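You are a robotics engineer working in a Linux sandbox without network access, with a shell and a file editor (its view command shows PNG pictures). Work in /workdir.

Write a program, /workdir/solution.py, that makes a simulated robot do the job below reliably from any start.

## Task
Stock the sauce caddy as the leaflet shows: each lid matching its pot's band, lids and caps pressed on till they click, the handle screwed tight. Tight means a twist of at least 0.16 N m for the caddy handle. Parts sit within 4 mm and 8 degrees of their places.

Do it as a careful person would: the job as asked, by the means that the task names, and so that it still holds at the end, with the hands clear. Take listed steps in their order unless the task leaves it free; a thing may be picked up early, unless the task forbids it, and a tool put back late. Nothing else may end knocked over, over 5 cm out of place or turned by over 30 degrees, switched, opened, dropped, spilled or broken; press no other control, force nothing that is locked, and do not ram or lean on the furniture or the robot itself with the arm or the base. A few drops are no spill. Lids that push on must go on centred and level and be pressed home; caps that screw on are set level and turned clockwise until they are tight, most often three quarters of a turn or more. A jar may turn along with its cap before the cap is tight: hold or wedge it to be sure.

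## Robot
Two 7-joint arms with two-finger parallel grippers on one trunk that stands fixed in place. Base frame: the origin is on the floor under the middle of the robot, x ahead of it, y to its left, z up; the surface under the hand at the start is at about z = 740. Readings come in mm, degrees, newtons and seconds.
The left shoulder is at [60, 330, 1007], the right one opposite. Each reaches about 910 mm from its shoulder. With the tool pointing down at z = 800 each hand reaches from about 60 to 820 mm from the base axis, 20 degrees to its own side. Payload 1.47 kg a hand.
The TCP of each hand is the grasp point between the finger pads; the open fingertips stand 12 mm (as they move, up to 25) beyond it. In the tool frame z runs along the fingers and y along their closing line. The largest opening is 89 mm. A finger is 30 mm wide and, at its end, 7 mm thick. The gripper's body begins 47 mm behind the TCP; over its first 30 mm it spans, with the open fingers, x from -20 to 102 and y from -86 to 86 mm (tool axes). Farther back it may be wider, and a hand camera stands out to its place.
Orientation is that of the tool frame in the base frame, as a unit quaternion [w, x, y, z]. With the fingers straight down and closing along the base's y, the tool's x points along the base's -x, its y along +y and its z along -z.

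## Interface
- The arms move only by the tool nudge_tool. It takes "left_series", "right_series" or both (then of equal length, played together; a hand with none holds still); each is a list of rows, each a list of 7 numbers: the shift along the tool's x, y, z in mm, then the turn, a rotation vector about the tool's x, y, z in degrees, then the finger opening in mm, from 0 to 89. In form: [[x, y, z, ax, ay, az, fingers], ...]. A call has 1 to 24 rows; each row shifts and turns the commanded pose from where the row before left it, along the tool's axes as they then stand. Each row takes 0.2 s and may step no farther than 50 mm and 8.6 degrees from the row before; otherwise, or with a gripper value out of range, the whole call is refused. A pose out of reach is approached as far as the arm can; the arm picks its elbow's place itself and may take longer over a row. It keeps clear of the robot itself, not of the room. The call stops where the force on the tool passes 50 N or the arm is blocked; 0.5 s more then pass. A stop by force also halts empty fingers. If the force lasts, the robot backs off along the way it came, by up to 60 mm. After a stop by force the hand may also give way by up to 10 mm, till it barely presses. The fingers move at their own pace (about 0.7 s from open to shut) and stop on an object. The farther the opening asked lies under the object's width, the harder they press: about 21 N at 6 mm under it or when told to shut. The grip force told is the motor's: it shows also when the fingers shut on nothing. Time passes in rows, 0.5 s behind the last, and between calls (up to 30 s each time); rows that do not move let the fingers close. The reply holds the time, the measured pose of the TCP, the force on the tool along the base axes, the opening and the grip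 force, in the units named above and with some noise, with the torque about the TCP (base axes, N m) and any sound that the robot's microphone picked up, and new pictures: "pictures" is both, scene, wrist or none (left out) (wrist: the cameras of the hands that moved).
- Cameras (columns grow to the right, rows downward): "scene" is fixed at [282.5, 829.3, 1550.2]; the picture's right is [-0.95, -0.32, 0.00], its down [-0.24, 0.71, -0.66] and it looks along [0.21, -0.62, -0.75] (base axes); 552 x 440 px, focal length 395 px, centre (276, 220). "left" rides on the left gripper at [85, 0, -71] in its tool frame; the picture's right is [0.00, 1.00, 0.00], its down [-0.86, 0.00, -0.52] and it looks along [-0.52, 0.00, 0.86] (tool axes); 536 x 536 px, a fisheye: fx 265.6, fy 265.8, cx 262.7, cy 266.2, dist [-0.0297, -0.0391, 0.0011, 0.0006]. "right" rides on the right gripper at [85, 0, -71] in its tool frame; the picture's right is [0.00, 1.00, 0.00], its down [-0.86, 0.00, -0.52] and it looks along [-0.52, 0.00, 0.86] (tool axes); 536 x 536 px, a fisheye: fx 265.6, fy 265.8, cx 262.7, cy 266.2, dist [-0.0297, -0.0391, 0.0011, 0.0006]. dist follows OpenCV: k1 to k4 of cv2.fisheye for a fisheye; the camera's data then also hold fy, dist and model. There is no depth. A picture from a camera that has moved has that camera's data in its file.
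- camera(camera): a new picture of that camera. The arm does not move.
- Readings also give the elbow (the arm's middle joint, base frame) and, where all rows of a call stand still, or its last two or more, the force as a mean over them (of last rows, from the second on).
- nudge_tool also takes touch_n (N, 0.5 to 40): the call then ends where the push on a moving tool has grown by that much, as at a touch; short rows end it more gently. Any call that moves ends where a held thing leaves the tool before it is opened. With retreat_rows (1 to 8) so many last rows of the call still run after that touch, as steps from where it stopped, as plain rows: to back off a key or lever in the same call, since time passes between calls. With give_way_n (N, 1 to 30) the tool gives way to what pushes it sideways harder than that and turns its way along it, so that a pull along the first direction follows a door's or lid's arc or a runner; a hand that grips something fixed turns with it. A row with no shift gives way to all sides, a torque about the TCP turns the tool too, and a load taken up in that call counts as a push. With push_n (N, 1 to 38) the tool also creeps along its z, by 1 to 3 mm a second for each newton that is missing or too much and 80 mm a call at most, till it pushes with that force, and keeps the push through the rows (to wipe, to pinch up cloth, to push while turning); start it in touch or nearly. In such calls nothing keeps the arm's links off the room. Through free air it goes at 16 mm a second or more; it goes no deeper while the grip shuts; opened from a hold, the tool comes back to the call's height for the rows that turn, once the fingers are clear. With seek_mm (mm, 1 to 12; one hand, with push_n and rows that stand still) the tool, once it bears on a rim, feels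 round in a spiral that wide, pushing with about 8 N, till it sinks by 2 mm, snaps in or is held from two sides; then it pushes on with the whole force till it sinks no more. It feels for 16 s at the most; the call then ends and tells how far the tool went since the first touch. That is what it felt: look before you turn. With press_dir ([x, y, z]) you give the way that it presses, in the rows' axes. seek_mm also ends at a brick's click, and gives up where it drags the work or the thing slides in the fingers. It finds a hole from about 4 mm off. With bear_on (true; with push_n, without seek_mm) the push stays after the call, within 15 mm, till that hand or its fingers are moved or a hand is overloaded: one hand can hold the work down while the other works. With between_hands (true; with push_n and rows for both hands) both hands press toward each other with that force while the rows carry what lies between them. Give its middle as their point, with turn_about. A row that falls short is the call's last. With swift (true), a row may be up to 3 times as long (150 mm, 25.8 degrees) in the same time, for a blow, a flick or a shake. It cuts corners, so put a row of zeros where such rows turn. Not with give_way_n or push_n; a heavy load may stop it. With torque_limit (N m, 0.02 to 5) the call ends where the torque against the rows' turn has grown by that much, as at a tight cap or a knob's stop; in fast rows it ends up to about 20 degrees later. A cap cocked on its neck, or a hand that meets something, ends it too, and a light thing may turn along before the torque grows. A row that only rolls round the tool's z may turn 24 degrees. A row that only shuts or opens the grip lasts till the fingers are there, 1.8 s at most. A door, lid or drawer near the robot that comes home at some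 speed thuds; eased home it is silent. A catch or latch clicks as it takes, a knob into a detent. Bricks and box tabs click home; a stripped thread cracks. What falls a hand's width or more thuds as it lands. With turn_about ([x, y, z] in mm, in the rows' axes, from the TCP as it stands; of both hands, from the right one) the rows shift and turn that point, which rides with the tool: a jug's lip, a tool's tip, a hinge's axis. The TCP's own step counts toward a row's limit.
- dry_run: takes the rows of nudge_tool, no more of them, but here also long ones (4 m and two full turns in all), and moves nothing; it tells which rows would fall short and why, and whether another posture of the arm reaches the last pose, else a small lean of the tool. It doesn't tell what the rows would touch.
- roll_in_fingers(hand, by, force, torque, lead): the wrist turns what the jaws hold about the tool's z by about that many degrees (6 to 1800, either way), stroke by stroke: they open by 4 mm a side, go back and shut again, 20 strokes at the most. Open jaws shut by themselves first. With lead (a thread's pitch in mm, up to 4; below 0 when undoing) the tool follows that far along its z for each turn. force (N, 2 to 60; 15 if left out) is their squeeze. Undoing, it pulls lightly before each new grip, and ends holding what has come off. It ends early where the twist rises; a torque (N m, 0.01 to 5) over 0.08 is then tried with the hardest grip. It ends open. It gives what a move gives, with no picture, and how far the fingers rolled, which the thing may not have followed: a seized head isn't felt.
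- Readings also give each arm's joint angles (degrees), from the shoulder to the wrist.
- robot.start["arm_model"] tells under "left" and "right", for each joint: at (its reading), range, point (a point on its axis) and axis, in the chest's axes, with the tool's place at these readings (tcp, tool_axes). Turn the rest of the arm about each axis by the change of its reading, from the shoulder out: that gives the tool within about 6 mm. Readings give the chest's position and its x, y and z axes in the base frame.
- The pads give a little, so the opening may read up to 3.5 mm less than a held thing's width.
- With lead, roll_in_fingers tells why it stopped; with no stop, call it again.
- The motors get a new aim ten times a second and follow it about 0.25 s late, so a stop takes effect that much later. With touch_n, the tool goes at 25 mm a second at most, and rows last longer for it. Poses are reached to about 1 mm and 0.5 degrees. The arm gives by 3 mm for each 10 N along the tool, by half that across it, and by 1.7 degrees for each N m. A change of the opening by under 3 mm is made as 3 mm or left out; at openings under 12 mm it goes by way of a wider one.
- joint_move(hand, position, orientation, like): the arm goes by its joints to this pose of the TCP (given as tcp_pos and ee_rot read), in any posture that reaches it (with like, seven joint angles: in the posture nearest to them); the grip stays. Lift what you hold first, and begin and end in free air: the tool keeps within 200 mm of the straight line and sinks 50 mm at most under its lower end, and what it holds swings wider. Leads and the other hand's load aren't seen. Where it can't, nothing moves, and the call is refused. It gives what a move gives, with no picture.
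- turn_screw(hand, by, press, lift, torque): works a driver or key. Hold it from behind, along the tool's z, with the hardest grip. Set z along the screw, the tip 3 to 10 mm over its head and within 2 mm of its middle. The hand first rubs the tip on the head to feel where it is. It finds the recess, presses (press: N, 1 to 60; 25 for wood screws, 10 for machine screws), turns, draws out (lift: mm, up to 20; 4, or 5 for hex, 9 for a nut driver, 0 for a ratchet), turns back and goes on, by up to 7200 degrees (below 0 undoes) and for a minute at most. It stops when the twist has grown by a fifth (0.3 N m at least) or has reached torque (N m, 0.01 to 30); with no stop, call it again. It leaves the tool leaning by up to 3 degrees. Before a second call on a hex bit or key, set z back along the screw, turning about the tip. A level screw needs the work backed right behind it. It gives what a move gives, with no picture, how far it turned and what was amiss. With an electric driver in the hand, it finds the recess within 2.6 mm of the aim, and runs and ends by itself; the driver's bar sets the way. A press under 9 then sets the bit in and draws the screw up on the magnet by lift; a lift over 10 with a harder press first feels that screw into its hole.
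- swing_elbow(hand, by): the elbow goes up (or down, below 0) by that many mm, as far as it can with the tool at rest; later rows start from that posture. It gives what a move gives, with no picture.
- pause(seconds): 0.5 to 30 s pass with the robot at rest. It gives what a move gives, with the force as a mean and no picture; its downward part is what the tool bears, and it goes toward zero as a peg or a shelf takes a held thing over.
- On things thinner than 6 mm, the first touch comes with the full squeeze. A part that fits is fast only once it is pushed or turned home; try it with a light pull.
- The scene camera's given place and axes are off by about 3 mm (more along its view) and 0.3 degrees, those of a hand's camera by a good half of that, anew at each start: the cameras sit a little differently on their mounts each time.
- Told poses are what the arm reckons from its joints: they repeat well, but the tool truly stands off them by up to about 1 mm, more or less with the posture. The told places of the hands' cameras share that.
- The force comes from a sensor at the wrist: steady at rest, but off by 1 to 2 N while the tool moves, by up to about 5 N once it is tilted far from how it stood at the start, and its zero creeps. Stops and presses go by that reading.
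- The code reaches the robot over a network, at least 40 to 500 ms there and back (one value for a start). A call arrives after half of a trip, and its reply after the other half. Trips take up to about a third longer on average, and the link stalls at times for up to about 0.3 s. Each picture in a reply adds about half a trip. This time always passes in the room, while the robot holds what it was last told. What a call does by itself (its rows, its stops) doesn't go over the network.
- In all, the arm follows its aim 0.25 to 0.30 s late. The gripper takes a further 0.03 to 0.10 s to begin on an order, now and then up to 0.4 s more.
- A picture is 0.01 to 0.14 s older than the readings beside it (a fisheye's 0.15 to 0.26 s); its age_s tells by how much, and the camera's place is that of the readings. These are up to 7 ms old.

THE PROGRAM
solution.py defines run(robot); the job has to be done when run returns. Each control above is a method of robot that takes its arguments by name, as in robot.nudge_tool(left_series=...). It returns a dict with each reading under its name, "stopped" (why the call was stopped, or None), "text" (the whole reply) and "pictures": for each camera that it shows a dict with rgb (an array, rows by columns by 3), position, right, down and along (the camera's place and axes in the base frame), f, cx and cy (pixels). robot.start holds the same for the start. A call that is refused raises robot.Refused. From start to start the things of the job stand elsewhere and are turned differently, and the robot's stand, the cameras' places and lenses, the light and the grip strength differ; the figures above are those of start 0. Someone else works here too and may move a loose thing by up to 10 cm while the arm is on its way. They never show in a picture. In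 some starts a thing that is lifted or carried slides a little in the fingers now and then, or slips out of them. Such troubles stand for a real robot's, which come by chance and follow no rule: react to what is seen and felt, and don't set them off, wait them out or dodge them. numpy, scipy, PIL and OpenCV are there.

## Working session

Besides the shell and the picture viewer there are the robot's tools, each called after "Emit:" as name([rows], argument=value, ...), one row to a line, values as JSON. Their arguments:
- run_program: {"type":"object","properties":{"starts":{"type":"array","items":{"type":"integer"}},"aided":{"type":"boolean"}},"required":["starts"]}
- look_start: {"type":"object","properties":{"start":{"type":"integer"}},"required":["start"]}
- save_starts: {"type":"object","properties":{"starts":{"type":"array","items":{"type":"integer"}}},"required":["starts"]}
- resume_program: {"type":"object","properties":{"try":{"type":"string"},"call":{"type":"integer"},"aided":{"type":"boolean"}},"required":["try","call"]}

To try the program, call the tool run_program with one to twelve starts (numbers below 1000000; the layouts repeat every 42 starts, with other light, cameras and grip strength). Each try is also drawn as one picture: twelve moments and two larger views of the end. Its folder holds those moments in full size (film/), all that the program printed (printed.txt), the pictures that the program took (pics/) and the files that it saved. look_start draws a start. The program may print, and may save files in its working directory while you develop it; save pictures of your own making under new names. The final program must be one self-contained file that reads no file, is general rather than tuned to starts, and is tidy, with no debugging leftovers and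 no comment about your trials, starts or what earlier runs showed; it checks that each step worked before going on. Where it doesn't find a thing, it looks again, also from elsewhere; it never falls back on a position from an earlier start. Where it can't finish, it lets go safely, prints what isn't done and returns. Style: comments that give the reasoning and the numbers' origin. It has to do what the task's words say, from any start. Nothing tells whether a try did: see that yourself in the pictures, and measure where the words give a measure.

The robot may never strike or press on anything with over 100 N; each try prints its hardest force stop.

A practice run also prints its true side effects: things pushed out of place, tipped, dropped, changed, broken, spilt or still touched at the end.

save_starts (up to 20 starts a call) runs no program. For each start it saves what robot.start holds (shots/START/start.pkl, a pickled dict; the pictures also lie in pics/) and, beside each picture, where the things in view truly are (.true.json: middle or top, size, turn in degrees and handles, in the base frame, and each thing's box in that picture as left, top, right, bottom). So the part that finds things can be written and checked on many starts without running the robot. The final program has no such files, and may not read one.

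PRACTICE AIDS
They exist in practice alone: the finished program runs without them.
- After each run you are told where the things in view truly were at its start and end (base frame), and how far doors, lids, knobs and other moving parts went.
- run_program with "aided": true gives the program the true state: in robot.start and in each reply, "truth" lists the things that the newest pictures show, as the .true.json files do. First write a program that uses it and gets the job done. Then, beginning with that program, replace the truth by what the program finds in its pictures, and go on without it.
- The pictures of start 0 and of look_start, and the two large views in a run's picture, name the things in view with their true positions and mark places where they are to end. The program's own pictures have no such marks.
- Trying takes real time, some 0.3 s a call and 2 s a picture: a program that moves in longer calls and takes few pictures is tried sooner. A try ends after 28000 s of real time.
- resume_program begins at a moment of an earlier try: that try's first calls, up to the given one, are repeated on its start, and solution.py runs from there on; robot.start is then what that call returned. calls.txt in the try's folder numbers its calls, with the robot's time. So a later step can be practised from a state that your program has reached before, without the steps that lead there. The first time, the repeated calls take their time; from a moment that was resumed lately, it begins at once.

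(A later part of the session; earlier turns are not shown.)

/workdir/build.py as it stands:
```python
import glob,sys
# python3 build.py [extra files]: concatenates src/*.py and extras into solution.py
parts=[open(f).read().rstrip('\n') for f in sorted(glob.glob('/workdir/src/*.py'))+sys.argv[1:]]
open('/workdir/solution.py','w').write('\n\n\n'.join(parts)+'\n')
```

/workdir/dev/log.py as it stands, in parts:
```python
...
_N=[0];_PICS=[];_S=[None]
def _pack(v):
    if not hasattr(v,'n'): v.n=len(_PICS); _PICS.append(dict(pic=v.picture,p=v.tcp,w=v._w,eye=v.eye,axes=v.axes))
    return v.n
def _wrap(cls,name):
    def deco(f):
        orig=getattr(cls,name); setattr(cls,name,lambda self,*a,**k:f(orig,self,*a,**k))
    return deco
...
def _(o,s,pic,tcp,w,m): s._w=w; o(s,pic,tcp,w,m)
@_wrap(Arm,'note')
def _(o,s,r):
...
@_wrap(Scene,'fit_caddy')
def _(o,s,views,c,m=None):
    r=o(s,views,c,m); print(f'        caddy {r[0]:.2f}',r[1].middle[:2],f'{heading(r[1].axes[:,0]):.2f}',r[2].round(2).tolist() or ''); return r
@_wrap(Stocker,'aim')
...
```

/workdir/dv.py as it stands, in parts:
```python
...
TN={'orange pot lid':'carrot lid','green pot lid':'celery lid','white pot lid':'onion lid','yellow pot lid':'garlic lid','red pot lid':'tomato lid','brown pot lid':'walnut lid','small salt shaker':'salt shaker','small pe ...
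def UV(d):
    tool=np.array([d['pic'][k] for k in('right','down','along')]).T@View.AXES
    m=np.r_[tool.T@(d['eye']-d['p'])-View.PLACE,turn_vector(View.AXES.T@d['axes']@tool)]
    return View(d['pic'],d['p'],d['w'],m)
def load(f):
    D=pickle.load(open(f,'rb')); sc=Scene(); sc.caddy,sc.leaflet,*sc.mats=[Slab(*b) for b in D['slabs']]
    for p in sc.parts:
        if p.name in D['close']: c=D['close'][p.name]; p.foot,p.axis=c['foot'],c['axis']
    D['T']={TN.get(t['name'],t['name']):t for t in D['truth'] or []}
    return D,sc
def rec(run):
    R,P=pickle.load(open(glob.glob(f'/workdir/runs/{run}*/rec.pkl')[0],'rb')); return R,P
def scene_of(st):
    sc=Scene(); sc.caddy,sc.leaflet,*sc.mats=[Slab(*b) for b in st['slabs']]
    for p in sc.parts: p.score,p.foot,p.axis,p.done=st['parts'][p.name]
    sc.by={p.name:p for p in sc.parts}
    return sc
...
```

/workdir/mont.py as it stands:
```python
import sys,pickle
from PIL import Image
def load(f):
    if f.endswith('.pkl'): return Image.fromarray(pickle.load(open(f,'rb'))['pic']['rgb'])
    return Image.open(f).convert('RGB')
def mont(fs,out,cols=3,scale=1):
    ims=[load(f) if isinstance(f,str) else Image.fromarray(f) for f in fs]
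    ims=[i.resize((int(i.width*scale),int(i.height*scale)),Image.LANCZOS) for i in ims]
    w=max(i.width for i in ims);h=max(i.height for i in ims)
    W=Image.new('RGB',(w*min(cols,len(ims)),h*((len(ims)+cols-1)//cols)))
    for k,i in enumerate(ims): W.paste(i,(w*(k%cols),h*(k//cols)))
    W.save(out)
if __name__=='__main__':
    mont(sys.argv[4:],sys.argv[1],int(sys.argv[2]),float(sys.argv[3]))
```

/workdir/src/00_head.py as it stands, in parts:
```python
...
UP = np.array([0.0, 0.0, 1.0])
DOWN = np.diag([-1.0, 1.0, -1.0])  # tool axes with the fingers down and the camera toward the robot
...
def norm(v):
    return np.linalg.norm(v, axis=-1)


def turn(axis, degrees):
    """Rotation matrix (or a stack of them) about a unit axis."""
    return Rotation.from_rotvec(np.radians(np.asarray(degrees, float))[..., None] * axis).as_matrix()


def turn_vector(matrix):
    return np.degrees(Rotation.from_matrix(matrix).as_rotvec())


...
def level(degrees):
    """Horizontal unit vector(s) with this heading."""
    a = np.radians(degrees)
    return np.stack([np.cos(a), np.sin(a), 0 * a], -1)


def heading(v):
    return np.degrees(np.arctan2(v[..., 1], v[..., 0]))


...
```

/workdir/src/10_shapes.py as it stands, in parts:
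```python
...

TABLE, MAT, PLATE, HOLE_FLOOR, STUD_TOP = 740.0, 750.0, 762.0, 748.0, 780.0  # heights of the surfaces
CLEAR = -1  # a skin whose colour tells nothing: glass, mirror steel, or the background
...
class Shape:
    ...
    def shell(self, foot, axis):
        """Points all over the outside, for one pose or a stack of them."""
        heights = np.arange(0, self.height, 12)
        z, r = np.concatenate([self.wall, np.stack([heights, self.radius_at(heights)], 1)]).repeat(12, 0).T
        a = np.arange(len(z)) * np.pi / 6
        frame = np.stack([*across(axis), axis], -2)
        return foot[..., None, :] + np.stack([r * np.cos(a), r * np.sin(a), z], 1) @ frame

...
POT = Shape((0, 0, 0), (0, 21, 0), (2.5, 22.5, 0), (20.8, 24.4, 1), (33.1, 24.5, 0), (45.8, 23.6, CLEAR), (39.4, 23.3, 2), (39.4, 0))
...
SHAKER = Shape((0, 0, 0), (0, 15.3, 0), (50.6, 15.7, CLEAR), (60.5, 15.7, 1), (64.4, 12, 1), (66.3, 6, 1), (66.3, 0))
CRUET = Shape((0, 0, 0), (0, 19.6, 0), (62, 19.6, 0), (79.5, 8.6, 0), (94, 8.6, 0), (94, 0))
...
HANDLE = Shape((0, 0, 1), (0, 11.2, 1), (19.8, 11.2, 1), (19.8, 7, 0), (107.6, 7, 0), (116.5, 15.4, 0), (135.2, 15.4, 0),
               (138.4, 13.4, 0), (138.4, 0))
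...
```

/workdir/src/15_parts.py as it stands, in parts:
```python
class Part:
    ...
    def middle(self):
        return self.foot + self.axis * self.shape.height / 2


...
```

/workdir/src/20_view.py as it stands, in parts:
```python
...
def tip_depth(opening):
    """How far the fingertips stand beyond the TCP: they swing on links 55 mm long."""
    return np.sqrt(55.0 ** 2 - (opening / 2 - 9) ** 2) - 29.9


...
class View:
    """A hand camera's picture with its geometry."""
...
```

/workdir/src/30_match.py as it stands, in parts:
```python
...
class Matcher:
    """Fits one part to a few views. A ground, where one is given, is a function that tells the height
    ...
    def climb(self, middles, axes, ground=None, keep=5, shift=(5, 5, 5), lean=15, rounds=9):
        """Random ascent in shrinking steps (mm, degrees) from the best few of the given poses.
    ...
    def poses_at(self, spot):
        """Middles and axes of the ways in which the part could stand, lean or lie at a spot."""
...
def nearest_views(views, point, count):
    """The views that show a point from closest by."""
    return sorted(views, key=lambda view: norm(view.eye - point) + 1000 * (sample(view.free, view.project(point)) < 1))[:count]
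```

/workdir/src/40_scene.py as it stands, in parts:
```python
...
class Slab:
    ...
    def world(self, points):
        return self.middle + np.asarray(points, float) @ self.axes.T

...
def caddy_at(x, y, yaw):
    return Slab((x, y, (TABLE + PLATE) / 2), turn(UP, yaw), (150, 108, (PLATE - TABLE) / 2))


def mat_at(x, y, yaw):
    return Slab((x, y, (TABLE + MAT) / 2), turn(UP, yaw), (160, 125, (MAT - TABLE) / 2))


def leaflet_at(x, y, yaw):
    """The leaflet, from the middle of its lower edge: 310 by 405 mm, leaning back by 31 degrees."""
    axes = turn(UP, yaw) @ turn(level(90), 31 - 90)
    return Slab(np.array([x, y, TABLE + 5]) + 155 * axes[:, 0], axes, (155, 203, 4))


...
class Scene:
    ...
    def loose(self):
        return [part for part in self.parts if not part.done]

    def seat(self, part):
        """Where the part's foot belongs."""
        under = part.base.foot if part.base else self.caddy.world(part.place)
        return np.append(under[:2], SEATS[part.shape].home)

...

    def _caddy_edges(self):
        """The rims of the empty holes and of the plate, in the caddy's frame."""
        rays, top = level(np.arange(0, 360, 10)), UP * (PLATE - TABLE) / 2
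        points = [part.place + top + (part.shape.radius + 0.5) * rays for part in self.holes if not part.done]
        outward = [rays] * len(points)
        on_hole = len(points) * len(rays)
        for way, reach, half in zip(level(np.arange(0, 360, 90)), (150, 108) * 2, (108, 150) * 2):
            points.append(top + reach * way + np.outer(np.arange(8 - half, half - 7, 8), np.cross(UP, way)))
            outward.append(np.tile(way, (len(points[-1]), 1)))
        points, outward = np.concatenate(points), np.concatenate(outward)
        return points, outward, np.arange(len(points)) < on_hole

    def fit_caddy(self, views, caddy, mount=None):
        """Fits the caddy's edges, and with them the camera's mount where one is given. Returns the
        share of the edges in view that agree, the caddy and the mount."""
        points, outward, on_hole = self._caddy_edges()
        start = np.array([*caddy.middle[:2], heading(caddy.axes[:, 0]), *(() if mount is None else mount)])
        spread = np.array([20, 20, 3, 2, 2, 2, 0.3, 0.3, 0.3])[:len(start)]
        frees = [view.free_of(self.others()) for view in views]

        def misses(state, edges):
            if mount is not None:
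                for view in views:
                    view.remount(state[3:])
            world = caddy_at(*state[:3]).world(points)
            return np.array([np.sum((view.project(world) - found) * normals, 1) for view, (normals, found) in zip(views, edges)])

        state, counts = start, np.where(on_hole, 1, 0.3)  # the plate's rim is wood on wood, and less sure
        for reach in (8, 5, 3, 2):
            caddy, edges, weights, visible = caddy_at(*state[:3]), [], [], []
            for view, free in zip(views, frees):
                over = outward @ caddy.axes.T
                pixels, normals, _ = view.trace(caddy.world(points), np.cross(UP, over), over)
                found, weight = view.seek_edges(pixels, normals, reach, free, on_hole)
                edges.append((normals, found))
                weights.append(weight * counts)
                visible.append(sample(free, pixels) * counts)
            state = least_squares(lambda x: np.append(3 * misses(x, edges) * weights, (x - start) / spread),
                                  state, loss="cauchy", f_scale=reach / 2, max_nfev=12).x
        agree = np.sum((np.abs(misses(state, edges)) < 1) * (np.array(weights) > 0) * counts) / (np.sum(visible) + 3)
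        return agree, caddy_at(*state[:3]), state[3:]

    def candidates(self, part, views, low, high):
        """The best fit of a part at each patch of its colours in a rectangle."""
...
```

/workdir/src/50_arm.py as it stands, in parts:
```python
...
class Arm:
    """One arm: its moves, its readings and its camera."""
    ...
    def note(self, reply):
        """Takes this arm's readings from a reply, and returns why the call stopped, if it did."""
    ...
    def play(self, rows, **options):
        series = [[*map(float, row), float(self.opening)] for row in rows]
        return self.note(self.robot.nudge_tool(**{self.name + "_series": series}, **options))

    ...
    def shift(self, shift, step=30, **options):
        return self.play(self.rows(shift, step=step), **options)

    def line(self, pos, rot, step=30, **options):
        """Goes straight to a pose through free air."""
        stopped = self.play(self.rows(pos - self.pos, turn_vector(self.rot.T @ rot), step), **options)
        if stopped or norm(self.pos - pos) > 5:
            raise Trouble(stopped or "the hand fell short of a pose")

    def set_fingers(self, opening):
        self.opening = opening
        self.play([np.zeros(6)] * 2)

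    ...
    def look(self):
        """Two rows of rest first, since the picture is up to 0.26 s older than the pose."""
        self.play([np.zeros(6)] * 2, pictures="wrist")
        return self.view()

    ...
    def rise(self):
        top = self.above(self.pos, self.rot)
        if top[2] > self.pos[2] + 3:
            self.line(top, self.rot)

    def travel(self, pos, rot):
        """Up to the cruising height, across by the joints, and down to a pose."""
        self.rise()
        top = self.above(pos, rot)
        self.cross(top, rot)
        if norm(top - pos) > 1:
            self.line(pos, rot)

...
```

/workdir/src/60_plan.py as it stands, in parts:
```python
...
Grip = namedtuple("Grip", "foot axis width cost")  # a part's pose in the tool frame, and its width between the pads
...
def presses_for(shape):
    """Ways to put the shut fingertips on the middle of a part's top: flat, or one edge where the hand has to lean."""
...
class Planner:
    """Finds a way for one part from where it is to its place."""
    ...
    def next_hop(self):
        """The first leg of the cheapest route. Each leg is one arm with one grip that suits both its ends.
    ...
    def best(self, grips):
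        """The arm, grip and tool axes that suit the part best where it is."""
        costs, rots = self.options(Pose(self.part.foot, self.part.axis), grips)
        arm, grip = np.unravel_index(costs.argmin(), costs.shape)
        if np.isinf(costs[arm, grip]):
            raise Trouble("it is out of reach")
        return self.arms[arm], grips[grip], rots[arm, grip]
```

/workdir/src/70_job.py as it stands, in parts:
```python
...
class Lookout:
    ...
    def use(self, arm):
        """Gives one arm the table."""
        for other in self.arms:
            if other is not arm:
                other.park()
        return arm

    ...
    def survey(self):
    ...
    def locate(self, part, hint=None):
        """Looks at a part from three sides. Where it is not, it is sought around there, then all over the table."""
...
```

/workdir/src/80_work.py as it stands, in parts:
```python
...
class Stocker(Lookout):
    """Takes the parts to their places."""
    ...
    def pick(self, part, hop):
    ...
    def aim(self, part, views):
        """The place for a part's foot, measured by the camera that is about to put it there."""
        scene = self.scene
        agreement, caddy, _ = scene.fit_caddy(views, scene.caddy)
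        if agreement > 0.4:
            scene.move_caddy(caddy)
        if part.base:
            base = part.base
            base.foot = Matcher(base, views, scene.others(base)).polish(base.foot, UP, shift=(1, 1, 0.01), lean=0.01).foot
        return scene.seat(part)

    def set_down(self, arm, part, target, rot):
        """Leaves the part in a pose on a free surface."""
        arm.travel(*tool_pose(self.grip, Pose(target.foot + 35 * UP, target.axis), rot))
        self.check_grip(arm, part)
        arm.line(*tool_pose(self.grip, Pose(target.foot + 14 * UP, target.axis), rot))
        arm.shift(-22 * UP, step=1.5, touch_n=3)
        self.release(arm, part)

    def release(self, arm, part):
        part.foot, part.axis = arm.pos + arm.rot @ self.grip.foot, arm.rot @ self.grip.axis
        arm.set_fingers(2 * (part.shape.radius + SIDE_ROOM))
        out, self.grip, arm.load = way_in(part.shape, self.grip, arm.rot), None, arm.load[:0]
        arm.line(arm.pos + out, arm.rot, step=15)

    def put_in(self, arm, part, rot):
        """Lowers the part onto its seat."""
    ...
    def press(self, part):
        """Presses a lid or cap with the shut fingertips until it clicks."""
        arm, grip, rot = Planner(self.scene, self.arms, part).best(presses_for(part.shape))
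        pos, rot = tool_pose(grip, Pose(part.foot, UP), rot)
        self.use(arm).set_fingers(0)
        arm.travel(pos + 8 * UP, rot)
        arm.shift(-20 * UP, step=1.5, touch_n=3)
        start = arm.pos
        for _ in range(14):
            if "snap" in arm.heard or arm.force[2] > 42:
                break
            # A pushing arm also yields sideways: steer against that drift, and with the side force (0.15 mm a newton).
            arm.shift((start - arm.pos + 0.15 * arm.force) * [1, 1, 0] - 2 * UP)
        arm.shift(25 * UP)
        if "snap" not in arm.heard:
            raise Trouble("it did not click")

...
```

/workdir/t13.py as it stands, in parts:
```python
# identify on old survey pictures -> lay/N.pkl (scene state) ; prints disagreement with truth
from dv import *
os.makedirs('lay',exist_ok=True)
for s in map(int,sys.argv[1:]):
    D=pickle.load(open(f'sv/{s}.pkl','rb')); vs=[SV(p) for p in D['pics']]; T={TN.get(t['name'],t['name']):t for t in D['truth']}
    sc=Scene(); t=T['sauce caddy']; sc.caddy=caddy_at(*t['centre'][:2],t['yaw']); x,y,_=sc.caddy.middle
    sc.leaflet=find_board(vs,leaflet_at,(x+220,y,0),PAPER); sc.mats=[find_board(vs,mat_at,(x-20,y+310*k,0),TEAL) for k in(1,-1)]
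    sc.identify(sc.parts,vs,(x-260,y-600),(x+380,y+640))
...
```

```bash
cd /workdir && python3 - <<'EOF'
p='/workdir/src/40_scene.py'; s=open(p).read()
a=s.index('    def _caddy_edges(self):'); b=s.index('        start = np.array([*caddy.middle[:2]')
s=s[:a]+'''    def fit_caddy(self, views, caddy, mount=None, focus=None):
        """Fits the rims of the empty holes and of the stud's flange, and with them the camera's mount where
        one is given; the rim of the part in focus counts most. Returns the share of the rims in view
        that agree, the caddy and the mount."""
        rays = level(np.arange(0, 360, 10))
        owners = [part for part in self.loose() if not part.base]
        points = np.concatenate([part.place + RIMS[part.shape][0] * rays + (RIMS[part.shape][1] - caddy.middle[2]) * UP for part in owners])
        outward = np.tile(rays, (len(owners), 1))
        on_hole = np.repeat([part in self.holes for part in owners], len(rays))
        counts = np.repeat([1 if focus in (None, part) else 0.25 for part in owners], len(rays))
'''+s[b:]
s=s.replace('''        state, counts = start, np.where(on_hole, 1, 0.3)  # the plate's rim is wood on wood, and less sure
''','''        state = start
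''')
open(p,'w').write(s)
p='/workdir/src/10_shapes.py'; s=open(p).read()
s+='''# The radius and height of the circle that marks a part's place on the caddy: its hole, or the stud's flange.
RIMS = {POT: (25.1, PLATE), SHAKER: (16.6, PLATE), CRUET: (20.6, PLATE), HANDLE: (13.1, PLATE + 1.5)}
'''
open(p,'w').write(s)
p='/workdir/src/80_work.py'; s=open(p).read()
s=s.replace("scene.fit_caddy(views, scene.caddy)","scene.fit_caddy(views, scene.caddy, focus=part)")
s=s.replace("        arm.line(arm.pos + out, arm.rot, step=15)","        arm.shift(out, step=15)")
s=s.replace("        start = arm.pos\n","        start, arm.heard = arm.pos, \"\"\n")
open(p,'w').write(s)
p='/workdir/dev/log.py'; s=open(p).read()
s=s.replace("_PICS.append(dict(pic=v.picture,","_PICS.append(dict(file=v._f,pic={k:x for k,x in v.picture.items() if k!='rgb'},")
s=s.replace("""@_wrap(Arm,'note')""","""@_wrap(Arm,'view')
def _(o,s): v=o(s); v._f=f'{_N[0]:03d}_{s.name}.png'; return v
@_wrap(Arm,'note')""")
open(p,'w').write(s)
p='/workdir/dv.py'; s=open(p).read()
s=s.replace("""'rb')); return R,P""","""'rb'))
    import json; d=glob.glob(f'/workdir/runs/{run}*/')[0]; J={}
    for f in glob.glob(d+'pics/*t.json'): J[f[:-4]+'png']=np.array(json.load(open(f))['position'])
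    for p in P:
        if 'file' in p:
            p['file']=d+'pics/'+p['file']
            if p['file'] not in J: p['file']=min(J,key=lambda f:norm(J[f]-p['pic']['position']))
    return R,P""")
s=s.replace("def UV(d):\n","def UV(d):\n    if 'rgb' not in d['pic']: d['pic']['rgb']=cv2.imread(d['file'])[...,::-1].copy()\n")
open(p,'w').write(s)
EOF
ls runs/016_start4/pics | sed -n '5,16p'; cat runs/016_start4/pics/000_left.json
cat > dev/exp1.py <<'EOF'
def txt(a): return [l for l in a.reply['text'].split('\n') if not l.startswith(('left_','right_','chest','time'))]
def _run(robot):
    S=Stocker(robot); _S[0]=S; S.survey(); sc=S.scene
    for arm,m in zip(S.arms,sc.mats):
        S.use(arm).set_fingers(0)
        for name,pt,z in (('plate',sc.caddy.world((-50*arm.side,2,0)),762),('floor',sc.caddy.world((-111*arm.side,2,0)),748),('stud',sc.caddy.world((0,2,0)),780)):
            arm.travel(np.array([pt[0],pt[1],z+tip_depth(0)+8]),turn(UP,170)@DOWN); arm.shift(-14*UP,step=.7,touch_n=2); print(arm.name,name,arm.pos[2]-tip_depth(0),arm.force); 
        arm.rise(); arm.set_fingers(89)
    part=sc.parts[-1]
    while True:
        S.locate(part); hop=Planner(sc,S.arms,part).next_hop(); S.pick(part,hop)
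        if not hop.target: break
        S.set_down(hop.arm,part,hop.target,hop.leave)
    arm=hop.arm; S.put_in(arm,part,hop.leave); print('ON STUD',_N[0],arm.name,arm.joints,txt(arm),S.grip)
    for k in range(3):
        arm.play([[0,0,0,0,0,10]]*5,push_n=5,torque_limit=.3); print(txt(arm),arm.joints[6])
EOF
python3 build.py dev/log.py dev/exp1.py
```

```text
000_scene.json
000_scene.png
004_left.json
004_left.png
007_right.json
007_right.png
012_right.json
012_right.png
015_right.json
015_right.png
019_right.json
019_right.png
{"position": [364.6, 113.0, 1093.2], "right": [-0.0009, 1.0, 0.0006], "down": [0.8559, 0.0004, 0.5171], "along": [0.5171, 0.001, -0.856], "f": 265.6, "cx": 262.7, "cy": 266.2, "fy": 265.8, "dist": [-0.0297, -0.0391, 0.0011, 0.0006], "model": "fisheye", "age_s": 0.222}
```

Emit:
run_program(starts=[7], aided=true)

```text
start 7: the program crashed; ended at 223 s after 93 calls; force stops 0; side effects: none; picture: runs/017_start7/film.png
truly, at the start (base frame, mm): sauce caddy middle [559.0, 148.0, 760.0], turned -164.0 degrees; carrot pot middle [380.0, 459.0, 773.0], turned 92.0 degrees; celery pot middle [460.0, 550.0, 773.0], turned 3.0 degrees; onion pot middle [331.0, -319.0, 768.0], turned 65.0 degrees; garlic pot middle [538.0, -151.0, 773.0], turned -26.0 degrees; tomato pot middle [463.0, 360.0, 773.0], turned -90.0 degrees; walnut pot middle [350.0, -183.0, 773.0], turned -29.0 degrees; oil cruet middle [589.0, 415.0, 797.0], turned 13.0 degrees; vinegar cruet middle [693.0, -162.0, 787.0], turned -147.0 degrees; small salt shaker middle [477.0, 430.0, 783.0], turned 108.0 degrees; small pepper shaker middle [405.0, -281.0, 783.0], turned 53.0 degrees; orange pot lid middle [544.0, 575.0, 754.0], turned -71.0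 degrees; green pot lid middle [364.0, 356.0, 756.0], turned 80.0 degrees; white pot lid middle [463.0, -180.0, 756.0], turned -90.0 degrees; yellow pot lid middle [365.0, -88.0, 756.0], turned 80.0 degrees; red pot lid middle [362.0, 556.0, 755.0], turned -121.0 degrees
truly, at the end (base frame, mm): sauce caddy middle [559.0, 148.0, 760.0], turned -164.0 degrees; carrot pot middle [380.0, 459.0, 773.0], turned 92.0 degrees; celery pot middle [460.0, 550.0, 773.0], turned 3.0 degrees; onion pot middle [331.0, -319.0, 768.0], turned 65.0 degrees; garlic pot middle [538.0, -151.0, 773.0], turned -26.0 degrees; tomato pot middle [463.0, 360.0, 773.0], turned -90.0 degrees; walnut pot middle [350.0, -183.0, 773.0], turned -29.0 degrees; oil cruet middle [589.0, 415.0, 797.0], turned 13.0 degrees; vinegar cruet middle [693.0, -162.0, 787.0], turned -147.0 degrees; small salt shaker middle [477.0, 430.0, 783.0], turned 108.0 degrees; small pepper shaker middle [405.0, -281.0, 783.0], turned 53.0 degrees; orange pot lid middle [544.0, 575.0, 754.0], turned -71.0 degrees; green pot lid middle [364.0, 356.0, 756.0], turned 80.0 degrees; white pot lid middle [463.0, -180.0, 756.0], turned -90.0 degrees; yellow pot lid middle [365.0, -88.0, 756.0], turned 80.0 degrees; red pot lid middle [362.0, 556.0, 755.0], turned -121.0 degrees
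6] 2; onion lid 0.75 [ 464 -180  755] 0; garlic lid 0.65 [365 -87 755] 0; tomato lid 0.61 [362 554 752] 16; walnut lid 0.49 [ 526 -295  755] 0; salt shaker 0.48 [477 429 783] 0; pepper shaker 0.50 [ 404 -281  783] 0; oil cruet 0.50 [589 414 797] 1; vinegar cruet 0.29 [ 692 -161  787] 0; oil cap 0.60 [545 350 759] 3; vinegar cap 0.32 [544 -70 765] 65; handle 0.43 [ 683 -276  753] 88
       touch_n stop tcp [607.7 157.5 789.3] foot None F [-0.3 -0.2  0.8] T [ 4. -6. -1.] w 0.0
left plate 764.9413601349978 [-0.3 -0.2  0.8]
       touch_n stop tcp [666.4 175.6 773.3] foot None F [ 0.2 -0.3  0.9] T [ 4. -1. -1.] w 0.0
left floor 748.9413601349978 [ 0.2 -0.3  0.9]
       touch_n stop tcp [559.6 144.6 805.2] foot None F [-0.3 -0.1  0.5] T [ 3. -6. -1.] w 0.0
left stud 780.8413601349979 [-0.3 -0.1  0.5]
       touch_n stop tcp [511.8 130.1 788.5] foot None F [ 0.3 -0.5 -0.1] T [8. 5. 0.] w 0.0
right plate 764.1413601349979 [ 0.3 -0.5 -0.1]
       touch_n stop tcp [453.7 113.2 772.4] foot None F [ 0.4 -0.2  0.7] T [4. 2. 1.] w 0.0
right floor 748.0413601349978 [ 0.4 -0.2  0.7]
       touch_n stop tcp [560.1 145.  804.5] foot None F [0.3 0.  0.2] T [3. 1. 0.] w 0.0
right stud 780.1413601349979 [0.3 0.  0.2]
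   refit[1] handle True 0.43->0.41 foot [ 667.3 -344.9  752. ] tilt 88 moved 1.0
END 93 201.95904326438904 37.657821431
Traceback (most recent call last):
  File "solution.py", line 1456, in run
    try: _run(robot)
         ~~~~^^^^^^^
  File "solution.py", line 1471, in _run
    S.locate(part); hop=Planner(sc,S.arms,part).next_hop(); S.pick(part,hop)
                        ~~~~~~~~~~~~~~~~~~~~~~~~~~~~~~~~^^
  File "solution.py", line 1393, in <lambda>
    orig=getattr(cls,name); setattr(cls,name,lambda self,*a,**k:f(orig,self,*a,**k))
                                                                ~^^^^^^^^^^^^^^^^^^
  File "solution.py", line 1431, in _
    h=o(s); print(f'   hop {h.arm.name} slant {90+heading(h.grip.axis[::2]):.0f} w {h.grip.width:.0f} foot {h.grip.foot} lean {angle(h.take[:,2],-UP):.0f}->{angle(h.leave[:,2],-UP):.0f} to',h.target and (h.target.foot,h.target.axis)); return h
  File "solution.py", line 1103, in next_hop
    raise Trouble("no grip is both in reach and clear")
<run_path>.Trouble: no grip is both in reach and clear
```

```bash
cd /workdir && sed -i 's/= 740.0, 750.0, 762.0, 748.0, 780.0  # heights of the surfaces/= 740.0, 750.0, 764.0, 748.0, 780.0  # heights of the surfaces, by touch/; s/^RIMS = .*/RIMS = {POT: (25.1, PLATE - 0.5), SHAKER: (16.6, PLATE - 0.5), CRUET: (20.6, PLATE - 0.5), HANDLE: (13.1, PLATE + 1)}/' src/10_shapes.py && cat > t14.py <<'EOF'
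# planner over lay/N.pkl
from dv import *
for s in map(int,sys.argv[1:]):
  D,sc=load(f'lay/{s}.pkl'); t0=time.time()
  class R: start=pickle.load(open(f'shots/{s%42}/start.pkl','rb'))
  arms=[Arm(R,n,sc) for n in('left','right')]; out=[]
  for p in sc.parts:
    t=D['T'].get(p.name)
    if t and t['tilt']==0: p.foot,p.axis=t['centre']-UP*p.shape.height/2,UP
  for p in sc.parts:
    o=[]
    for k in range(5):
      try: h=Planner(sc,arms,p).next_hop()
      except Trouble: o.append(f'FAIL {p.foot.round()} {p.axis}'); break
      o.append(f'{h.arm.name[0]}{round(90+heading(h.grip.axis[::2]))}')
      if h.target: p.foot,p.axis=h.target
      else: break
    p.foot,p.axis,p.done=sc.seat(p),UP,True
    if p.base:
      try:
        a,g,r=Planner(sc,arms,p).best(presses_for(p.shape))
        if g.cost: o.append(f'press{g.cost*6:.0f}')
      except Trouble: o.append('PRESSFAIL')
    if o not in(['l0'],['r0']): out.append(p.name+':'+'>'.join(o))
  print(s,f'{time.time()-t0:.0f}s','; '.join(out),flush=True)
EOF
(python3 t14.py $(seq 0 2 41) > /tmp/a.txt 2>&1 &) ; python3 t14.py $(seq 1 2 41) > /tmp/b.txt 2>&1; sort -n /tmp/a.txt /tmp/b.txt
```

```text
Still running in the background as job /tmp/bash_jobs.1000/9a65666c42a9 (pid 4470).
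```

```bash
cd /workdir; sleep 20; sort -n /tmp/a.txt /tmp/b.txt | sed 's/shaker/sh/g; s/vinegar/vin/g'; pgrep -f t14.py
```

```text
0 67s pepper sh:r12; vin cruet:r108>l-36; oil cap:l-24; handle:r-72>l-36>l0
1 48s tomato pot:l-55>l0; walnut lid:r-12; vin cruet:FAIL [ 695. -202.  760.] [ 1.   -0.07 -0.  ]; handle:r-36>r0
2 57s garlic pot:r12; tomato pot:FAIL [509. 244. 764.] [-0.03 -1.    0.  ]; carrot lid:l12; garlic lid:l12>press12; walnut lid:l24; pepper sh:r24; vin cruet:r0>l0; handle:r72>l-36>l0
3 34s oil cruet:l55>l0; oil cap:l12; handle:r55>l0
4 40s handle:r-90>l-36>l0
5 35s tomato lid:r12; vin cap:l-90>r-36; handle:r-55>r0
6 27s onion lid:r12; oil cruet:l12; vin cruet:r12; handle:l-36>l0
7 26s handle:r-55>l0
8 81s onion pot:r-36; oil cruet:l108>l-36; vin cruet:r90>l-36; handle:l-55>l0
9 34s onion pot:l12; walnut pot:l-12; vin cap:r-72>l-36; handle:r55>l0
10 27s carrot pot:l-12; onion pot:l12; vin cruet:l12; handle:l-36>l0
11 51s tomato pot:l12; tomato lid:l12>press12; oil cruet:l90>r-36; oil cap:l12; handle:r-36>r0
12 56s walnut lid:r24; oil cruet:l125>r-36; vin cruet:r0>l0; handle:l-36>l0
13 27s carrot pot:l-12; handle:r-36>r0
14 68s vin cruet:r90>l-36; vin cap:FAIL [ 554. -153.  762.] [ 0.59  0.71 -0.39]; handle:r72>l-36>l0
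15 51s vin cruet:r90>l-36; handle:r55>l0
16 37s pepper sh:l12; vin cap:l-12; handle:r90>l-36>l0
17 27s pepper sh:l12; vin cruet:r24; oil cap:l-36; handle:r-55>l0
18 49s tomato pot:r-90>r-36; tomato lid:l-12; oil cap:r-12; vin cap:FAIL [ 755. -630.  753.] [-0.34 -0.94  0.1 ]; handle:r-36>r0
19 24s walnut lid:r12; handle:l-36>l0
20 59s oil cruet:l125>r-36; vin cap:l108>r-36; handle:r-36>r0
21 36s celery pot:l-24; salt sh:l-55>l0; vin cap:l12; handle:l-36>l0
22 68s pepper sh:r12; oil cruet:l108>l-36; vin cap:FAIL [ 970. -585.  753.] [-0.42 -0.89  0.18]; handle:r252>l-36>l0
23 26s handle:l-55>l0
24 37s celery lid:r-12; vin cap:r108>l-36; handle:r-36>r0
25 49s vin cruet:r90>l-36; handle:l-55>l0
26 25s handle:r55>l0
27 37s oil cap:r-12; handle:r72>l-36>l0
28 48s walnut pot:r-12; vin cruet:r55>l0; oil cap:r-12; handle:r90>l-36>l0
29 34s oil cap:l24; vin cap:l235>l-36; handle:r55>l0
30 52s oil cap:l-36; vin cap:r125>l-36; handle:r-90>l-36>l0
31 27s celery pot:l-36; handle:l-36>l0
32 39s oil cap:l12; handle:r90>l-36>l0
33 35s tomato lid:l12; salt sh:l55>l0; handle:l-36>l0
34 39s onion pot:r-12; tomato lid:l12; handle:r72>l-36>r0
35 28s onion pot:r55>l0; tomato pot:l-12; handle:r-36>r0
36 42s pepper sh:r-36; vin cap:FAIL [ 176. -405.  761.] [ 0.83  0.01 -0.56]; handle:l-36>l0
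37 48s vin cruet:r-36; handle:r-90>l-36>r0
38 46s oil cruet:l-36; vin cruet:l-55>l0; handle:r-36>r0
39 40s pepper sh:r12; handle:r90>l-36>l0
41 28s handle:r-36>r0
4475
```

```bash
cd /workdir && cat > /tmp/d.py <<'EOF'
import sys; sys.path.insert(0,'/workdir')
from dv import *
for s in (13,41,19,10):
  D,sc=load(f'lay/{s}.pkl')
  class R: start=pickle.load(open(f'shots/{s%42}/start.pkl','rb'))
  arms=[Arm(R,n,sc) for n in('left','right')]
  try: h=Planner(sc,arms,sc.parts[-1]).next_hop(); print(s,h.target)
  except Trouble as e: print(s,e)
EOF
python3 /tmp/d.py; python3 - <<'EOF'
p='/workdir/dev/exp1.py'; s=open(p).read()
a=s.index("    for arm,m in zip"); b=s.index("    part=sc.parts[-1]")
open(p,'w').write(s[:a]+s[b:])
EOF
python3 build.py dev/log.py dev/exp1.py
```

```text
13 Pose(foot=array([ 448.5 , -228.28,  750.  ]), axis=array([0., 0., 1.]))
41 Pose(foot=array([ 450.2 , -307.18,  750.  ]), axis=array([0., 0., 1.]))
19 Pose(foot=array([ 386.63, -260.78,  750.  ]), axis=array([0., 0., 1.]))
10 Pose(foot=array([470.67, 571.08, 750.  ]), axis=array([0., 0., 1.]))
```

Emit:
run_program(starts=[13], aided=true)

```text
start 13: the program crashed; ended at 243 s after 98 calls; force stops 0; side effects: caddy handle is still touched; picture: runs/018_start13/film.png
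truly, at the start (base frame, mm): sauce caddy middle [421.0, 82.0, 760.0], turned -86.0 degrees; carrot pot middle [240.0, 429.0, 773.0], turned -64.0 degrees; celery pot middle [339.0, 485.0, 773.0], turned -61.0 degrees; onion pot middle [268.0, -344.0, 773.0], turned 83.0 degrees; garlic pot middle [427.0, -334.0, 773.0], turned 126.0 degrees; tomato pot middle [257.0, 506.0, 773.0], turned -4.0 degrees; walnut pot middle [265.0, -233.0, 773.0], turned -89.0 degrees; oil cruet middle [497.0, 292.0, 797.0], turned -10.0 degrees; vinegar cruet middle [614.0, -341.0, 787.0], turned 111.0 degrees; small salt shaker middle [360.0, 322.0, 783.0], turned -80.0 degrees; small pepper shaker middle [339.0, -118.0, 783.0], turned 152.0 degrees; orange pot lid middle [353.0, 389.0, 756.0], turned -87.0 degrees; green pot lid middle [253.0, 306.0, 756.0], turned 95.0 degrees; white pot lid middle [337.0, -200.0, 756.0], turned -166.0 degrees; yellow pot lid middle [257.0, -123.0, 756.0], turned 95.0 degrees; red pot lid middle [437.0, 509.0, 756.0], turned -77.0 degrees
truly, at the end (base frame, mm): sauce caddy middle [421.0, 82.0, 760.0], turned -86.0 degrees; carrot pot middle [240.0, 429.0, 773.0], turned -64.0 degrees; celery pot middle [339.0, 485.0, 773.0], turned -61.0 degrees; onion pot middle [268.0, -344.0, 773.0], turned 83.0 degrees; garlic pot middle [427.0, -334.0, 773.0], turned 126.0 degrees; tomato pot middle [257.0, 506.0, 773.0], turned -4.0 degrees; walnut pot middle [265.0, -233.0, 773.0], turned -89.0 degrees; oil cruet middle [497.0, 292.0, 797.0], turned -10.0 degrees; vinegar cruet middle [614.0, -341.0, 787.0], turned 111.0 degrees; small salt shaker middle [360.0, 322.0, 783.0], turned -80.0 degrees; small pepper shaker middle [339.0, -118.0, 783.0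], turned 152.0 degrees; orange pot lid middle [353.0, 389.0, 756.0], turned -87.0 degrees; green pot lid middle [253.0, 306.0, 756.0], turned 95.0 degrees; white pot lid middle [337.0, -200.0, 756.0], turned -166.0 degrees; yellow pot lid middle [257.0, -123.0, 756.0], turned 95.0 degrees; red pot lid middle [437.0, 509.0, 756.0], turned -77.0 degrees
[ 6.  5. -5.] w 42.5
   picked [ 70.9  -0.  119.9] -36.1 w 31.6
        polish n1 0.50 d [0.6 0.5 0.1] a 0.5
        polish n1 0.50 d [1.1 0.5 0.3] a 0.4
   grip[2] d [ 0.5 -0.4 -0.5] da [-0.4  0.2  0.3] 
       touch_n stop tcp [ 462.5 -226.2  889.3] foot [ 449.4 -229.8  750.8] F [ 0.1 -0.1  0.2] T [ 0. -2. -1.] w 31.6
   refit[3] handle True 0.57->0.54 foot [ 448.9 -229.9  750. ] tilt 0 moved 0.9
   hop right slant 0 w 31 foot [ -0.    0.  134.7] lean 0->0 to None
        polish n1 0.52 d [-0.3  0.2  0. ] a 0.0
       touch_n  tcp [ 449.  -230.4  884.7] foot None F [ 0.2 -0.1  0.3] T [1. 4. 0.] w 42.8
   picked [  0.4  -0.  134.8] -0.2 w 31.6
        polish n1 0.39 d [-0.   0.8  0.2] a 0.7
        polish n1 0.43 d [0.1 0.9 0.4] a 0.5
   grip[4] d [ 1.8 -0.6 -4.1] da [0.1 0.4 0. ] 
END 98 226.52989649772644 43.867197938
Traceback (most recent call last):
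  File "solution.py", line 1456, in run
    try: _run(robot)
         ~~~~^^^^^^^
  File "solution.py", line 1469, in _run
    arm=hop.arm; S.put_in(arm,part,hop.leave); print('ON STUD',_N[0],arm.name,arm.joints,txt(arm),S.grip)
                 ~~~~~~~~^^^^^^^^^^^^^^^^^^^^
  File "solution.py", line 1297, in put_in
    place = self.aim(part, views)
  File "solution.py", line 1393, in <lambda>
    orig=getattr(cls,name); setattr(cls,name,lambda self,*a,**k:f(orig,self,*a,**k))
                                                                ~^^^^^^^^^^^^^^^^^^
  File "solution.py", line 1449, in _
    p,views=a[-2:]; b=s.scene.seat(p); _REC.append(('aim',p.name,[_pack(v) for v in views],_state(s.scene),tuple(s.grip))); r=o(s,*a); print(f'   aim[{len(_REC)-1}]',r,'d',r-b,_tr(p.base) if p.base else ''); return r
                                                                                                                              ~^^^^^^
  File "solution.py", line 1262, in aim
    agreement, caddy, _ = scene.fit_caddy(views, scene.caddy, focus=part)
                          ~~~~~~~~~~~~~~~^^^^^^^^^^^^^^^^^^^^^^^^^^^^^^^^
  File "solution.py", line 1393, in <lambda>
    orig=getattr(cls,name); setattr(cls,name,lambda self,*a,**k:f(orig,self,*a,**k))
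                                                                ~^^^^^^^^^^^^^^^^^^
TypeError: _() got an unexpected keyword argument 'focus'
```

```bash
cd /workdir && python3 - <<'EOF'
p='/workdir/dev/log.py'; s=open(p).read()
s=s.replace("def _(o,s,views,c,m=None):\n    r=o(s,views,c,m)","def _(o,s,*a,**k):\n    r=o(s,*a,**k)")
open(p,'w').write(s)
EOF
cat > /tmp/d.py <<'EOF'
import sys; sys.path.insert(0,'/workdir')
from dv import *
R,P=rec('018'); v=UV(P[-1]); print(P[-1]['file'],np.r_[v.tool.T@(v.eye-v.tcp)-View.PLACE,turn_vector(View.AXES.T@v.axes@v.tool)].round(3).tolist())
EOF
M=$(python3 /tmp/d.py | tee /dev/stderr | cut -d' ' -f2-)
cat > dev/exp2.py <<EOF
def txt(a): return [l for l in a.reply['text'].split('\n') if not l.startswith(('left_','right_','chest','time'))]
def _run(robot):
    S=Stocker(robot); _S[0]=S; sc=S.scene; arm=S.arms[1]; arm.mount=np.array($M); arm.opening=22.8
    sc.caddy=caddy_at(421,82,-86); sc.leaflet=leaflet_at(700,82,0); sc.mats=[mat_at(400,400,0),mat_at(400,-230,0)]
    S.grip=Grip(np.array([.4,0,134.8]),-UP,31.6,0); part=sc.parts[-1]; arm.load=HANDLE.shell(*S.grip[:2])
    S.put_in(arm,part,arm.rot); print('ON STUD',_N[0],arm.name,arm.joints,txt(arm),S.grip)
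    for k in range(4):
        arm.play([[0,0,0,0,0,10]]*5,push_n=5,torque_limit=.3); print(txt(arm),arm.joints[6])
    arm.look()
EOF
python3 build.py dev/log.py dev/exp2.py
```

```text
/workdir/runs/018_start13/pics/126_right.png [-1.903, -0.101, 1.971, 0.05, 0.218, 0.26]
```

Emit:
resume_program(try="018_start13", call=98, aided=true)

```text
start 13: the program ran to its end; ended at 260 s after 11 calls; force stops 0; side effects: caddy handle is still touched; picture: runs/019_start13/film.png
truly, at the start (base frame, mm): sauce caddy middle [421.0, 82.0, 760.0], turned -86.0 degrees; carrot pot middle [240.0, 429.0, 773.0], turned -64.0 degrees; celery pot middle [339.0, 485.0, 773.0], turned -61.0 degrees; onion pot middle [268.0, -344.0, 773.0], turned 83.0 degrees; garlic pot middle [427.0, -334.0, 773.0], turned 126.0 degrees; tomato pot middle [257.0, 506.0, 773.0], turned -4.0 degrees; walnut pot middle [265.0, -233.0, 773.0], turned -89.0 degrees; oil cruet middle [497.0, 292.0, 797.0], turned -10.0 degrees; vinegar cruet middle [614.0, -341.0, 787.0], turned 111.0 degrees; small salt shaker middle [360.0, 322.0, 783.0], turned -80.0 degrees; small pepper shaker middle [339.0, -118.0, 783.0], turned 152.0 degrees; orange pot lid middle [353.0, 389.0, 756.0], turned -87.0 degrees; green pot lid middle [253.0, 306.0, 756.0], turned 95.0 degrees; white pot lid middle [337.0, -200.0, 756.0], turned -166.0 degrees; yellow pot lid middle [257.0, -123.0, 756.0], turned 95.0 degrees; red pot lid middle [437.0, 509.0, 756.0], turned -77.0 degrees
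truly, at the end (base frame, mm): sauce caddy middle [421.0, 82.0, 760.0], turned -86.0 degrees; carrot pot middle [240.0, 429.0, 773.0], turned -64.0 degrees; celery pot middle [339.0, 485.0, 773.0], turned -61.0 degrees; onion pot middle [268.0, -344.0, 773.0], turned 83.0 degrees; garlic pot middle [427.0, -334.0, 773.0], turned 126.0 degrees; tomato pot middle [257.0, 506.0, 773.0], turned -4.0 degrees; walnut pot middle [265.0, -233.0, 773.0], turned -89.0 degrees; oil cruet middle [497.0, 292.0, 797.0], turned -10.0 degrees; vinegar cruet middle [614.0, -341.0, 787.0], turned 111.0 degrees; small salt shaker middle [360.0, 322.0, 783.0], turned -80.0 degrees; small pepper shaker middle [339.0, -118.0, 783.0], turned 152.0 degrees; orange pot lid middle [353.0, 389.0, 756.0], turned -87.0 degrees; green pot lid middle [253.0, 306.0, 756.0], turned 95.0 degrees; white pot lid middle [337.0, -200.0, 756.0], turned -166.0 degrees; yellow pot lid middle [257.0, -123.0, 756.0], turned 95.0 degrees; red pot lid middle [437.0, 509.0, 756.0], turned -77.0 degrees
        polish n1 0.39 d [0.1 0.6 0.2] a 0.7
        polish n1 0.42 d [-0.4 -0.1 -0.3] a 0.3
   grip[0] d [ 0.5 -0.4 -0.2] da [-0.7  0.3  0. ] 
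        caddy 0.97 [422.9  82.7] -86.34 
   aim[1] [424.8  82.8 766. ] d [1.9 0.7 0. ] 
        polish n1 0.34 d [-0.2  0.   0.1] a 0.0
        polish n1 0.36 d [0.3 0.4 1.8] a 0.6
   grip[2] d [-0.1 -0.2 -0.1] da [ 0.  0. -0.] 
        caddy 0.97 [422.9  82.6] -86.34 
   aim[3] [424.9  82.7 766. ] d [ 0.1 -0.1  0. ] 
       touch_n  tcp [425.6  82.8 905.9] foot [424.9  82.8 771.4] F [-0.1 -0.2 -0.4] T [ 2. -1.  0.] w 31.6
ON STUD 6 right [ 46.4  19.1   2.4 102.5  -0.9  58.9   4.2] ["right joints allow a turn about the tool's z of: [180.0, -190.0]"] Grip(foot=array([  0.7,  -0.6, 134.5]), axis=array([-0.,  0., -1.]), width=array(31.6), cost=0)
       push_n,torque_limit  tcp [425.1  83.3 904.4] foot [425.6  83.  769.9] F [-2.  -2.4  4.9] T [13.  7.  3.] w 31.6
["right joints allow a turn about the tool's z of: [130.0, -240.0]"] 53.0
       push_n,torque_limit  tcp [425.2  83.2 904.2] foot [425.6  82.  769.7] F [-1.1 -1.5  3.7] T [-5.  5.  4.] w 31.6
["right joints allow a turn about the tool's z of: [80.0, -290.0]"] 101.2
       push_n,torque_limit  tcp [425.2  83.3 904. ] foot [424.4  81.3 769.5] F [-1.3 -1.9  4.2] T [0. 8. 3.] w 31.6
["right joints allow a turn about the tool's z of: [30.0, -340.0]"] 149.5
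       push_n,torque_limit  tcp [424.9  83.5 904.1] foot [423.1  82.7 769.6] F [0.  0.2 1.7] T [26. 11. -2.] w 31.6
["right joints allow a turn about the tool's z of: [10.0, -360.0]"] 176.5
END 11 186.21486139297485 1.182580356
```

```bash
cd /workdir && tail -3 runs/019_start13/calls.txt; python3 - <<'EOF'
p='/workdir/dev/exp2.py'; s=open(p).read()
a=s.index("    for k in range(4):")
s=s[:a]+'''    arm.shift(-6*UP,step=1,touch_n=5)
    for k in range(3):
        arm.note(robot.roll_in_fingers(hand='right',by=1440,force=20,torque=.24,lead=1.25)); print(txt(arm),arm.pos,arm.width,arm.torque,arm.reply['time_s'],[k for k in arm.reply if not k.startswith(('left','right'))])
    arm.opening=22.8; arm.set_fingers(22.8); t=arm.torque
    for k in range(4):
        arm.play([[0,0,0,0,0,2]]); print((arm.torque-t)[2].round(3),arm.joints[6])
    arm.set_fingers(45); arm.shift(40*UP); arm.look()
'''
open(p,'w').write(s)
EOF
python3 build.py dev/log.py dev/exp2.py
```

```text
107 257.3 s nudge_tool
108 259.0 s nudge_tool
109 260.1 s nudge_tool
```

Emit:
resume_program(try="018_start13", call=98, aided=true)

```text
start 13: the program ran to its end; ended at 361 s after 18 calls; force stops 0; side effects: none; picture: runs/020_start13/film.png
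truly, at the start (base frame, mm): sauce caddy middle [421.0, 82.0, 760.0], turned -86.0 degrees; carrot pot middle [240.0, 429.0, 773.0], turned -64.0 degrees; celery pot middle [339.0, 485.0, 773.0], turned -61.0 degrees; onion pot middle [268.0, -344.0, 773.0], turned 83.0 degrees; garlic pot middle [427.0, -334.0, 773.0], turned 126.0 degrees; tomato pot middle [257.0, 506.0, 773.0], turned -4.0 degrees; walnut pot middle [265.0, -233.0, 773.0], turned -89.0 degrees; oil cruet middle [497.0, 292.0, 797.0], turned -10.0 degrees; vinegar cruet middle [614.0, -341.0, 787.0], turned 111.0 degrees; small salt shaker middle [360.0, 322.0, 783.0], turned -80.0 degrees; small pepper shaker middle [339.0, -118.0, 783.0], turned 152.0 degrees; orange pot lid middle [353.0, 389.0, 756.0], turned -87.0 degrees; green pot lid middle [253.0, 306.0, 756.0], turned 95.0 degrees; white pot lid middle [337.0, -200.0, 756.0], turned -166.0 degrees; yellow pot lid middle [257.0, -123.0, 756.0], turned 95.0 degrees; red pot lid middle [437.0, 509.0, 756.0], turned -77.0 degrees
truly, at the end (base frame, mm): sauce caddy middle [422.0, 82.0, 760.0], turned -86.0 degrees; carrot pot middle [240.0, 429.0, 773.0], turned -64.0 degrees; celery pot middle [339.0, 485.0, 773.0], turned -61.0 degrees; onion pot middle [268.0, -344.0, 773.0], turned 83.0 degrees; garlic pot middle [427.0, -334.0, 773.0], turned 126.0 degrees; tomato pot middle [257.0, 506.0, 773.0], turned -4.0 degrees; walnut pot middle [265.0, -233.0, 773.0], turned -89.0 degrees; oil cruet middle [497.0, 292.0, 797.0], turned -10.0 degrees; vinegar cruet middle [614.0, -341.0, 787.0], turned 111.0 degrees; small salt shaker middle [360.0, 322.0, 783.0], turned -80.0 degrees; small pepper shaker middle [339.0, -118.0, 783.0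], turned 152.0 degrees; orange pot lid middle [353.0, 389.0, 756.0], turned -87.0 degrees; green pot lid middle [253.0, 306.0, 756.0], turned 95.0 degrees; white pot lid middle [337.0, -200.0, 756.0], turned -166.0 degrees; yellow pot lid middle [257.0, -123.0, 756.0], turned 95.0 degrees; red pot lid middle [437.0, 509.0, 756.0], turned -77.0 degrees
        polish n1 0.38 d [0.1 0.7 0.2] a 0.8
        polish n1 0.40 d [-0.1  0.3 -0.2] a 0.3
   grip[0] d [ 0.6 -0.5 -0.2] da [-0.8  0.4  0. ] 
        caddy 0.97 [422.8  82.7] -86.35 
   aim[1] [424.8  82.8 766. ] d [1.8 0.7 0. ] 
        polish n1 0.32 d [-0.  -0.1  0. ] a 0.1
        polish n1 0.35 d [1.2 0.5 0.8] a 0.6
   grip[2] d [-0.1  0.1 -0. ] da [ 0.  -0.1 -0. ] 
        caddy 0.97 [423.   82.6] -86.34 
   aim[3] [425.   82.8 766. ] d [ 0.2 -0.1  0. ] 
       touch_n  tcp [425.3  83.1 904.6] foot [424.6  83.  770. ] F [-0.6 -0.7 -0.4] T [1. 4. 0.] w 31.6
ON STUD 6 right [ 46.4  19.3   2.4 102.3  -0.9  59.1   4.2] ["right joints allow a turn about the tool's z of: [180.0, -190.0]"] Grip(foot=array([  0.9,  -0.4, 134.6]), axis=array([-0.,  0., -1.]), width=array(31.6), cost=0)
       touch_n stop tcp [425.3  83.  904.6] foot [424.6  82.9 770. ] F [-0.5 -0.6  0.2] T [3. 0. 0.] w 31.6
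['fingers rolled: 1060.0', 'strokes: 7'] [425.4  83.4 901.6] 47.3 [0. 0. 0.] 318.8 ['stopped', 'text', 'time_s', 'chest position', 'chest axes', 'fingers rolled', 'strokes', 'truth', 'pictures']
      STOP # 9 the twist at the wrist rose to the torque asked for
['fingers rolled: 1.0', 'strokes: 2', 'stopped: the twist at the wrist rose to the torque asked for'] [425.5  83.3 901.9] 47.3 [ 0. -0.  0.] 339.6 ['stopped', 'text', 'time_s', 'chest position', 'chest axes', 'fingers rolled', 'strokes', 'truth', 'pictures']
      STOP # 10 the twist at the wrist rose to the torque asked for
['fingers rolled: 1.0', 'strokes: 2', 'stopped: the twist at the wrist rose to the torque asked for'] [425.7  83.4 902.1] 47.3 [0. 0. 0.] 351.9 ['stopped', 'text', 'time_s', 'chest position', 'chest axes', 'fingers rolled', 'strokes', 'truth', 'pictures']
0.28 9.1
0.29 11.0
0.29 12.8
0.28 14.9
END 18 115.16384172439575 1.179130033
```

```bash
cd /workdir
cat > /tmp/d.py <<'EOF'
import sys; sys.path.insert(0,'/workdir')
from dv import *
R,P=rec('016'); sc=scene_of(R[0][3]); vs=[UV(P[i]) for i in R[0][2]]; p=sc.by['walnut pot']; C=sc.caddy.middle
c=sc.candidates(p,vs,C-[260,600,0],C+[380,700,0]); print([(round(x.score,2),x.foot.round()) for x in c])
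spot=np.array([376,-316,769.]); nv=nearest_views(vs,spot,3); m=Matcher(p,nv); r=m.climb(*m.poses_at(spot),sc.ground,keep=3); print(r)
o=[]
for v,(l,_) in zip(nv,m.layers):
    o+=[(255*(v.picture['rgb']/255)**.7).astype(np.uint8)]
for v,(l,_) in zip(nv,m.layers):
    o+=[(255*l[...,:3].clip(0,1)).astype(np.uint8)]
mont(o,'v/a.png',3,.8)
EOF
python3 /tmp/d.py
```

```text
[(np.float64(0.31), array([436., 389., 750.])), (np.float64(0.27), array([363., 459., 755.])), (np.float64(0.27), array([317., 502., 787.])), (np.float64(0.27), array([ 388., -317.,  752.])), (np.float64(0.25), array([776., 211., 762.])), (np.float64(0.25), array([324., 511., 786.])), (np.float64(0.24), array([325., 401., 766.])), (np.float64(0.23), array([ 382., -299.,  763.])), (np.float64(0.2), array([350., 369., 751.])), (np.float64(0.19), array([ 734., -237.,  759.])), (np.float64(0.18), array([308., 250., 773.])), (np.float64(0.17), array([345., 195., 758.]))]
[Sighting(score=np.float64(0.3484532852390687), foot=array([ 384.59, -317.58,  747.28]), axis=array([-0.35,  0.01,  0.94])), Sighting(score=np.float64(0.3482662108753464), foot=array([ 384.6 , -317.2 ,  747.37]), axis=array([-0.35, -0.01,  0.94])), Sighting(score=np.float64(0.3439679051665078), foot=array([ 383.79, -318.33,  747.02]), axis=array([-0.33,  0.03,  0.95]))]
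```

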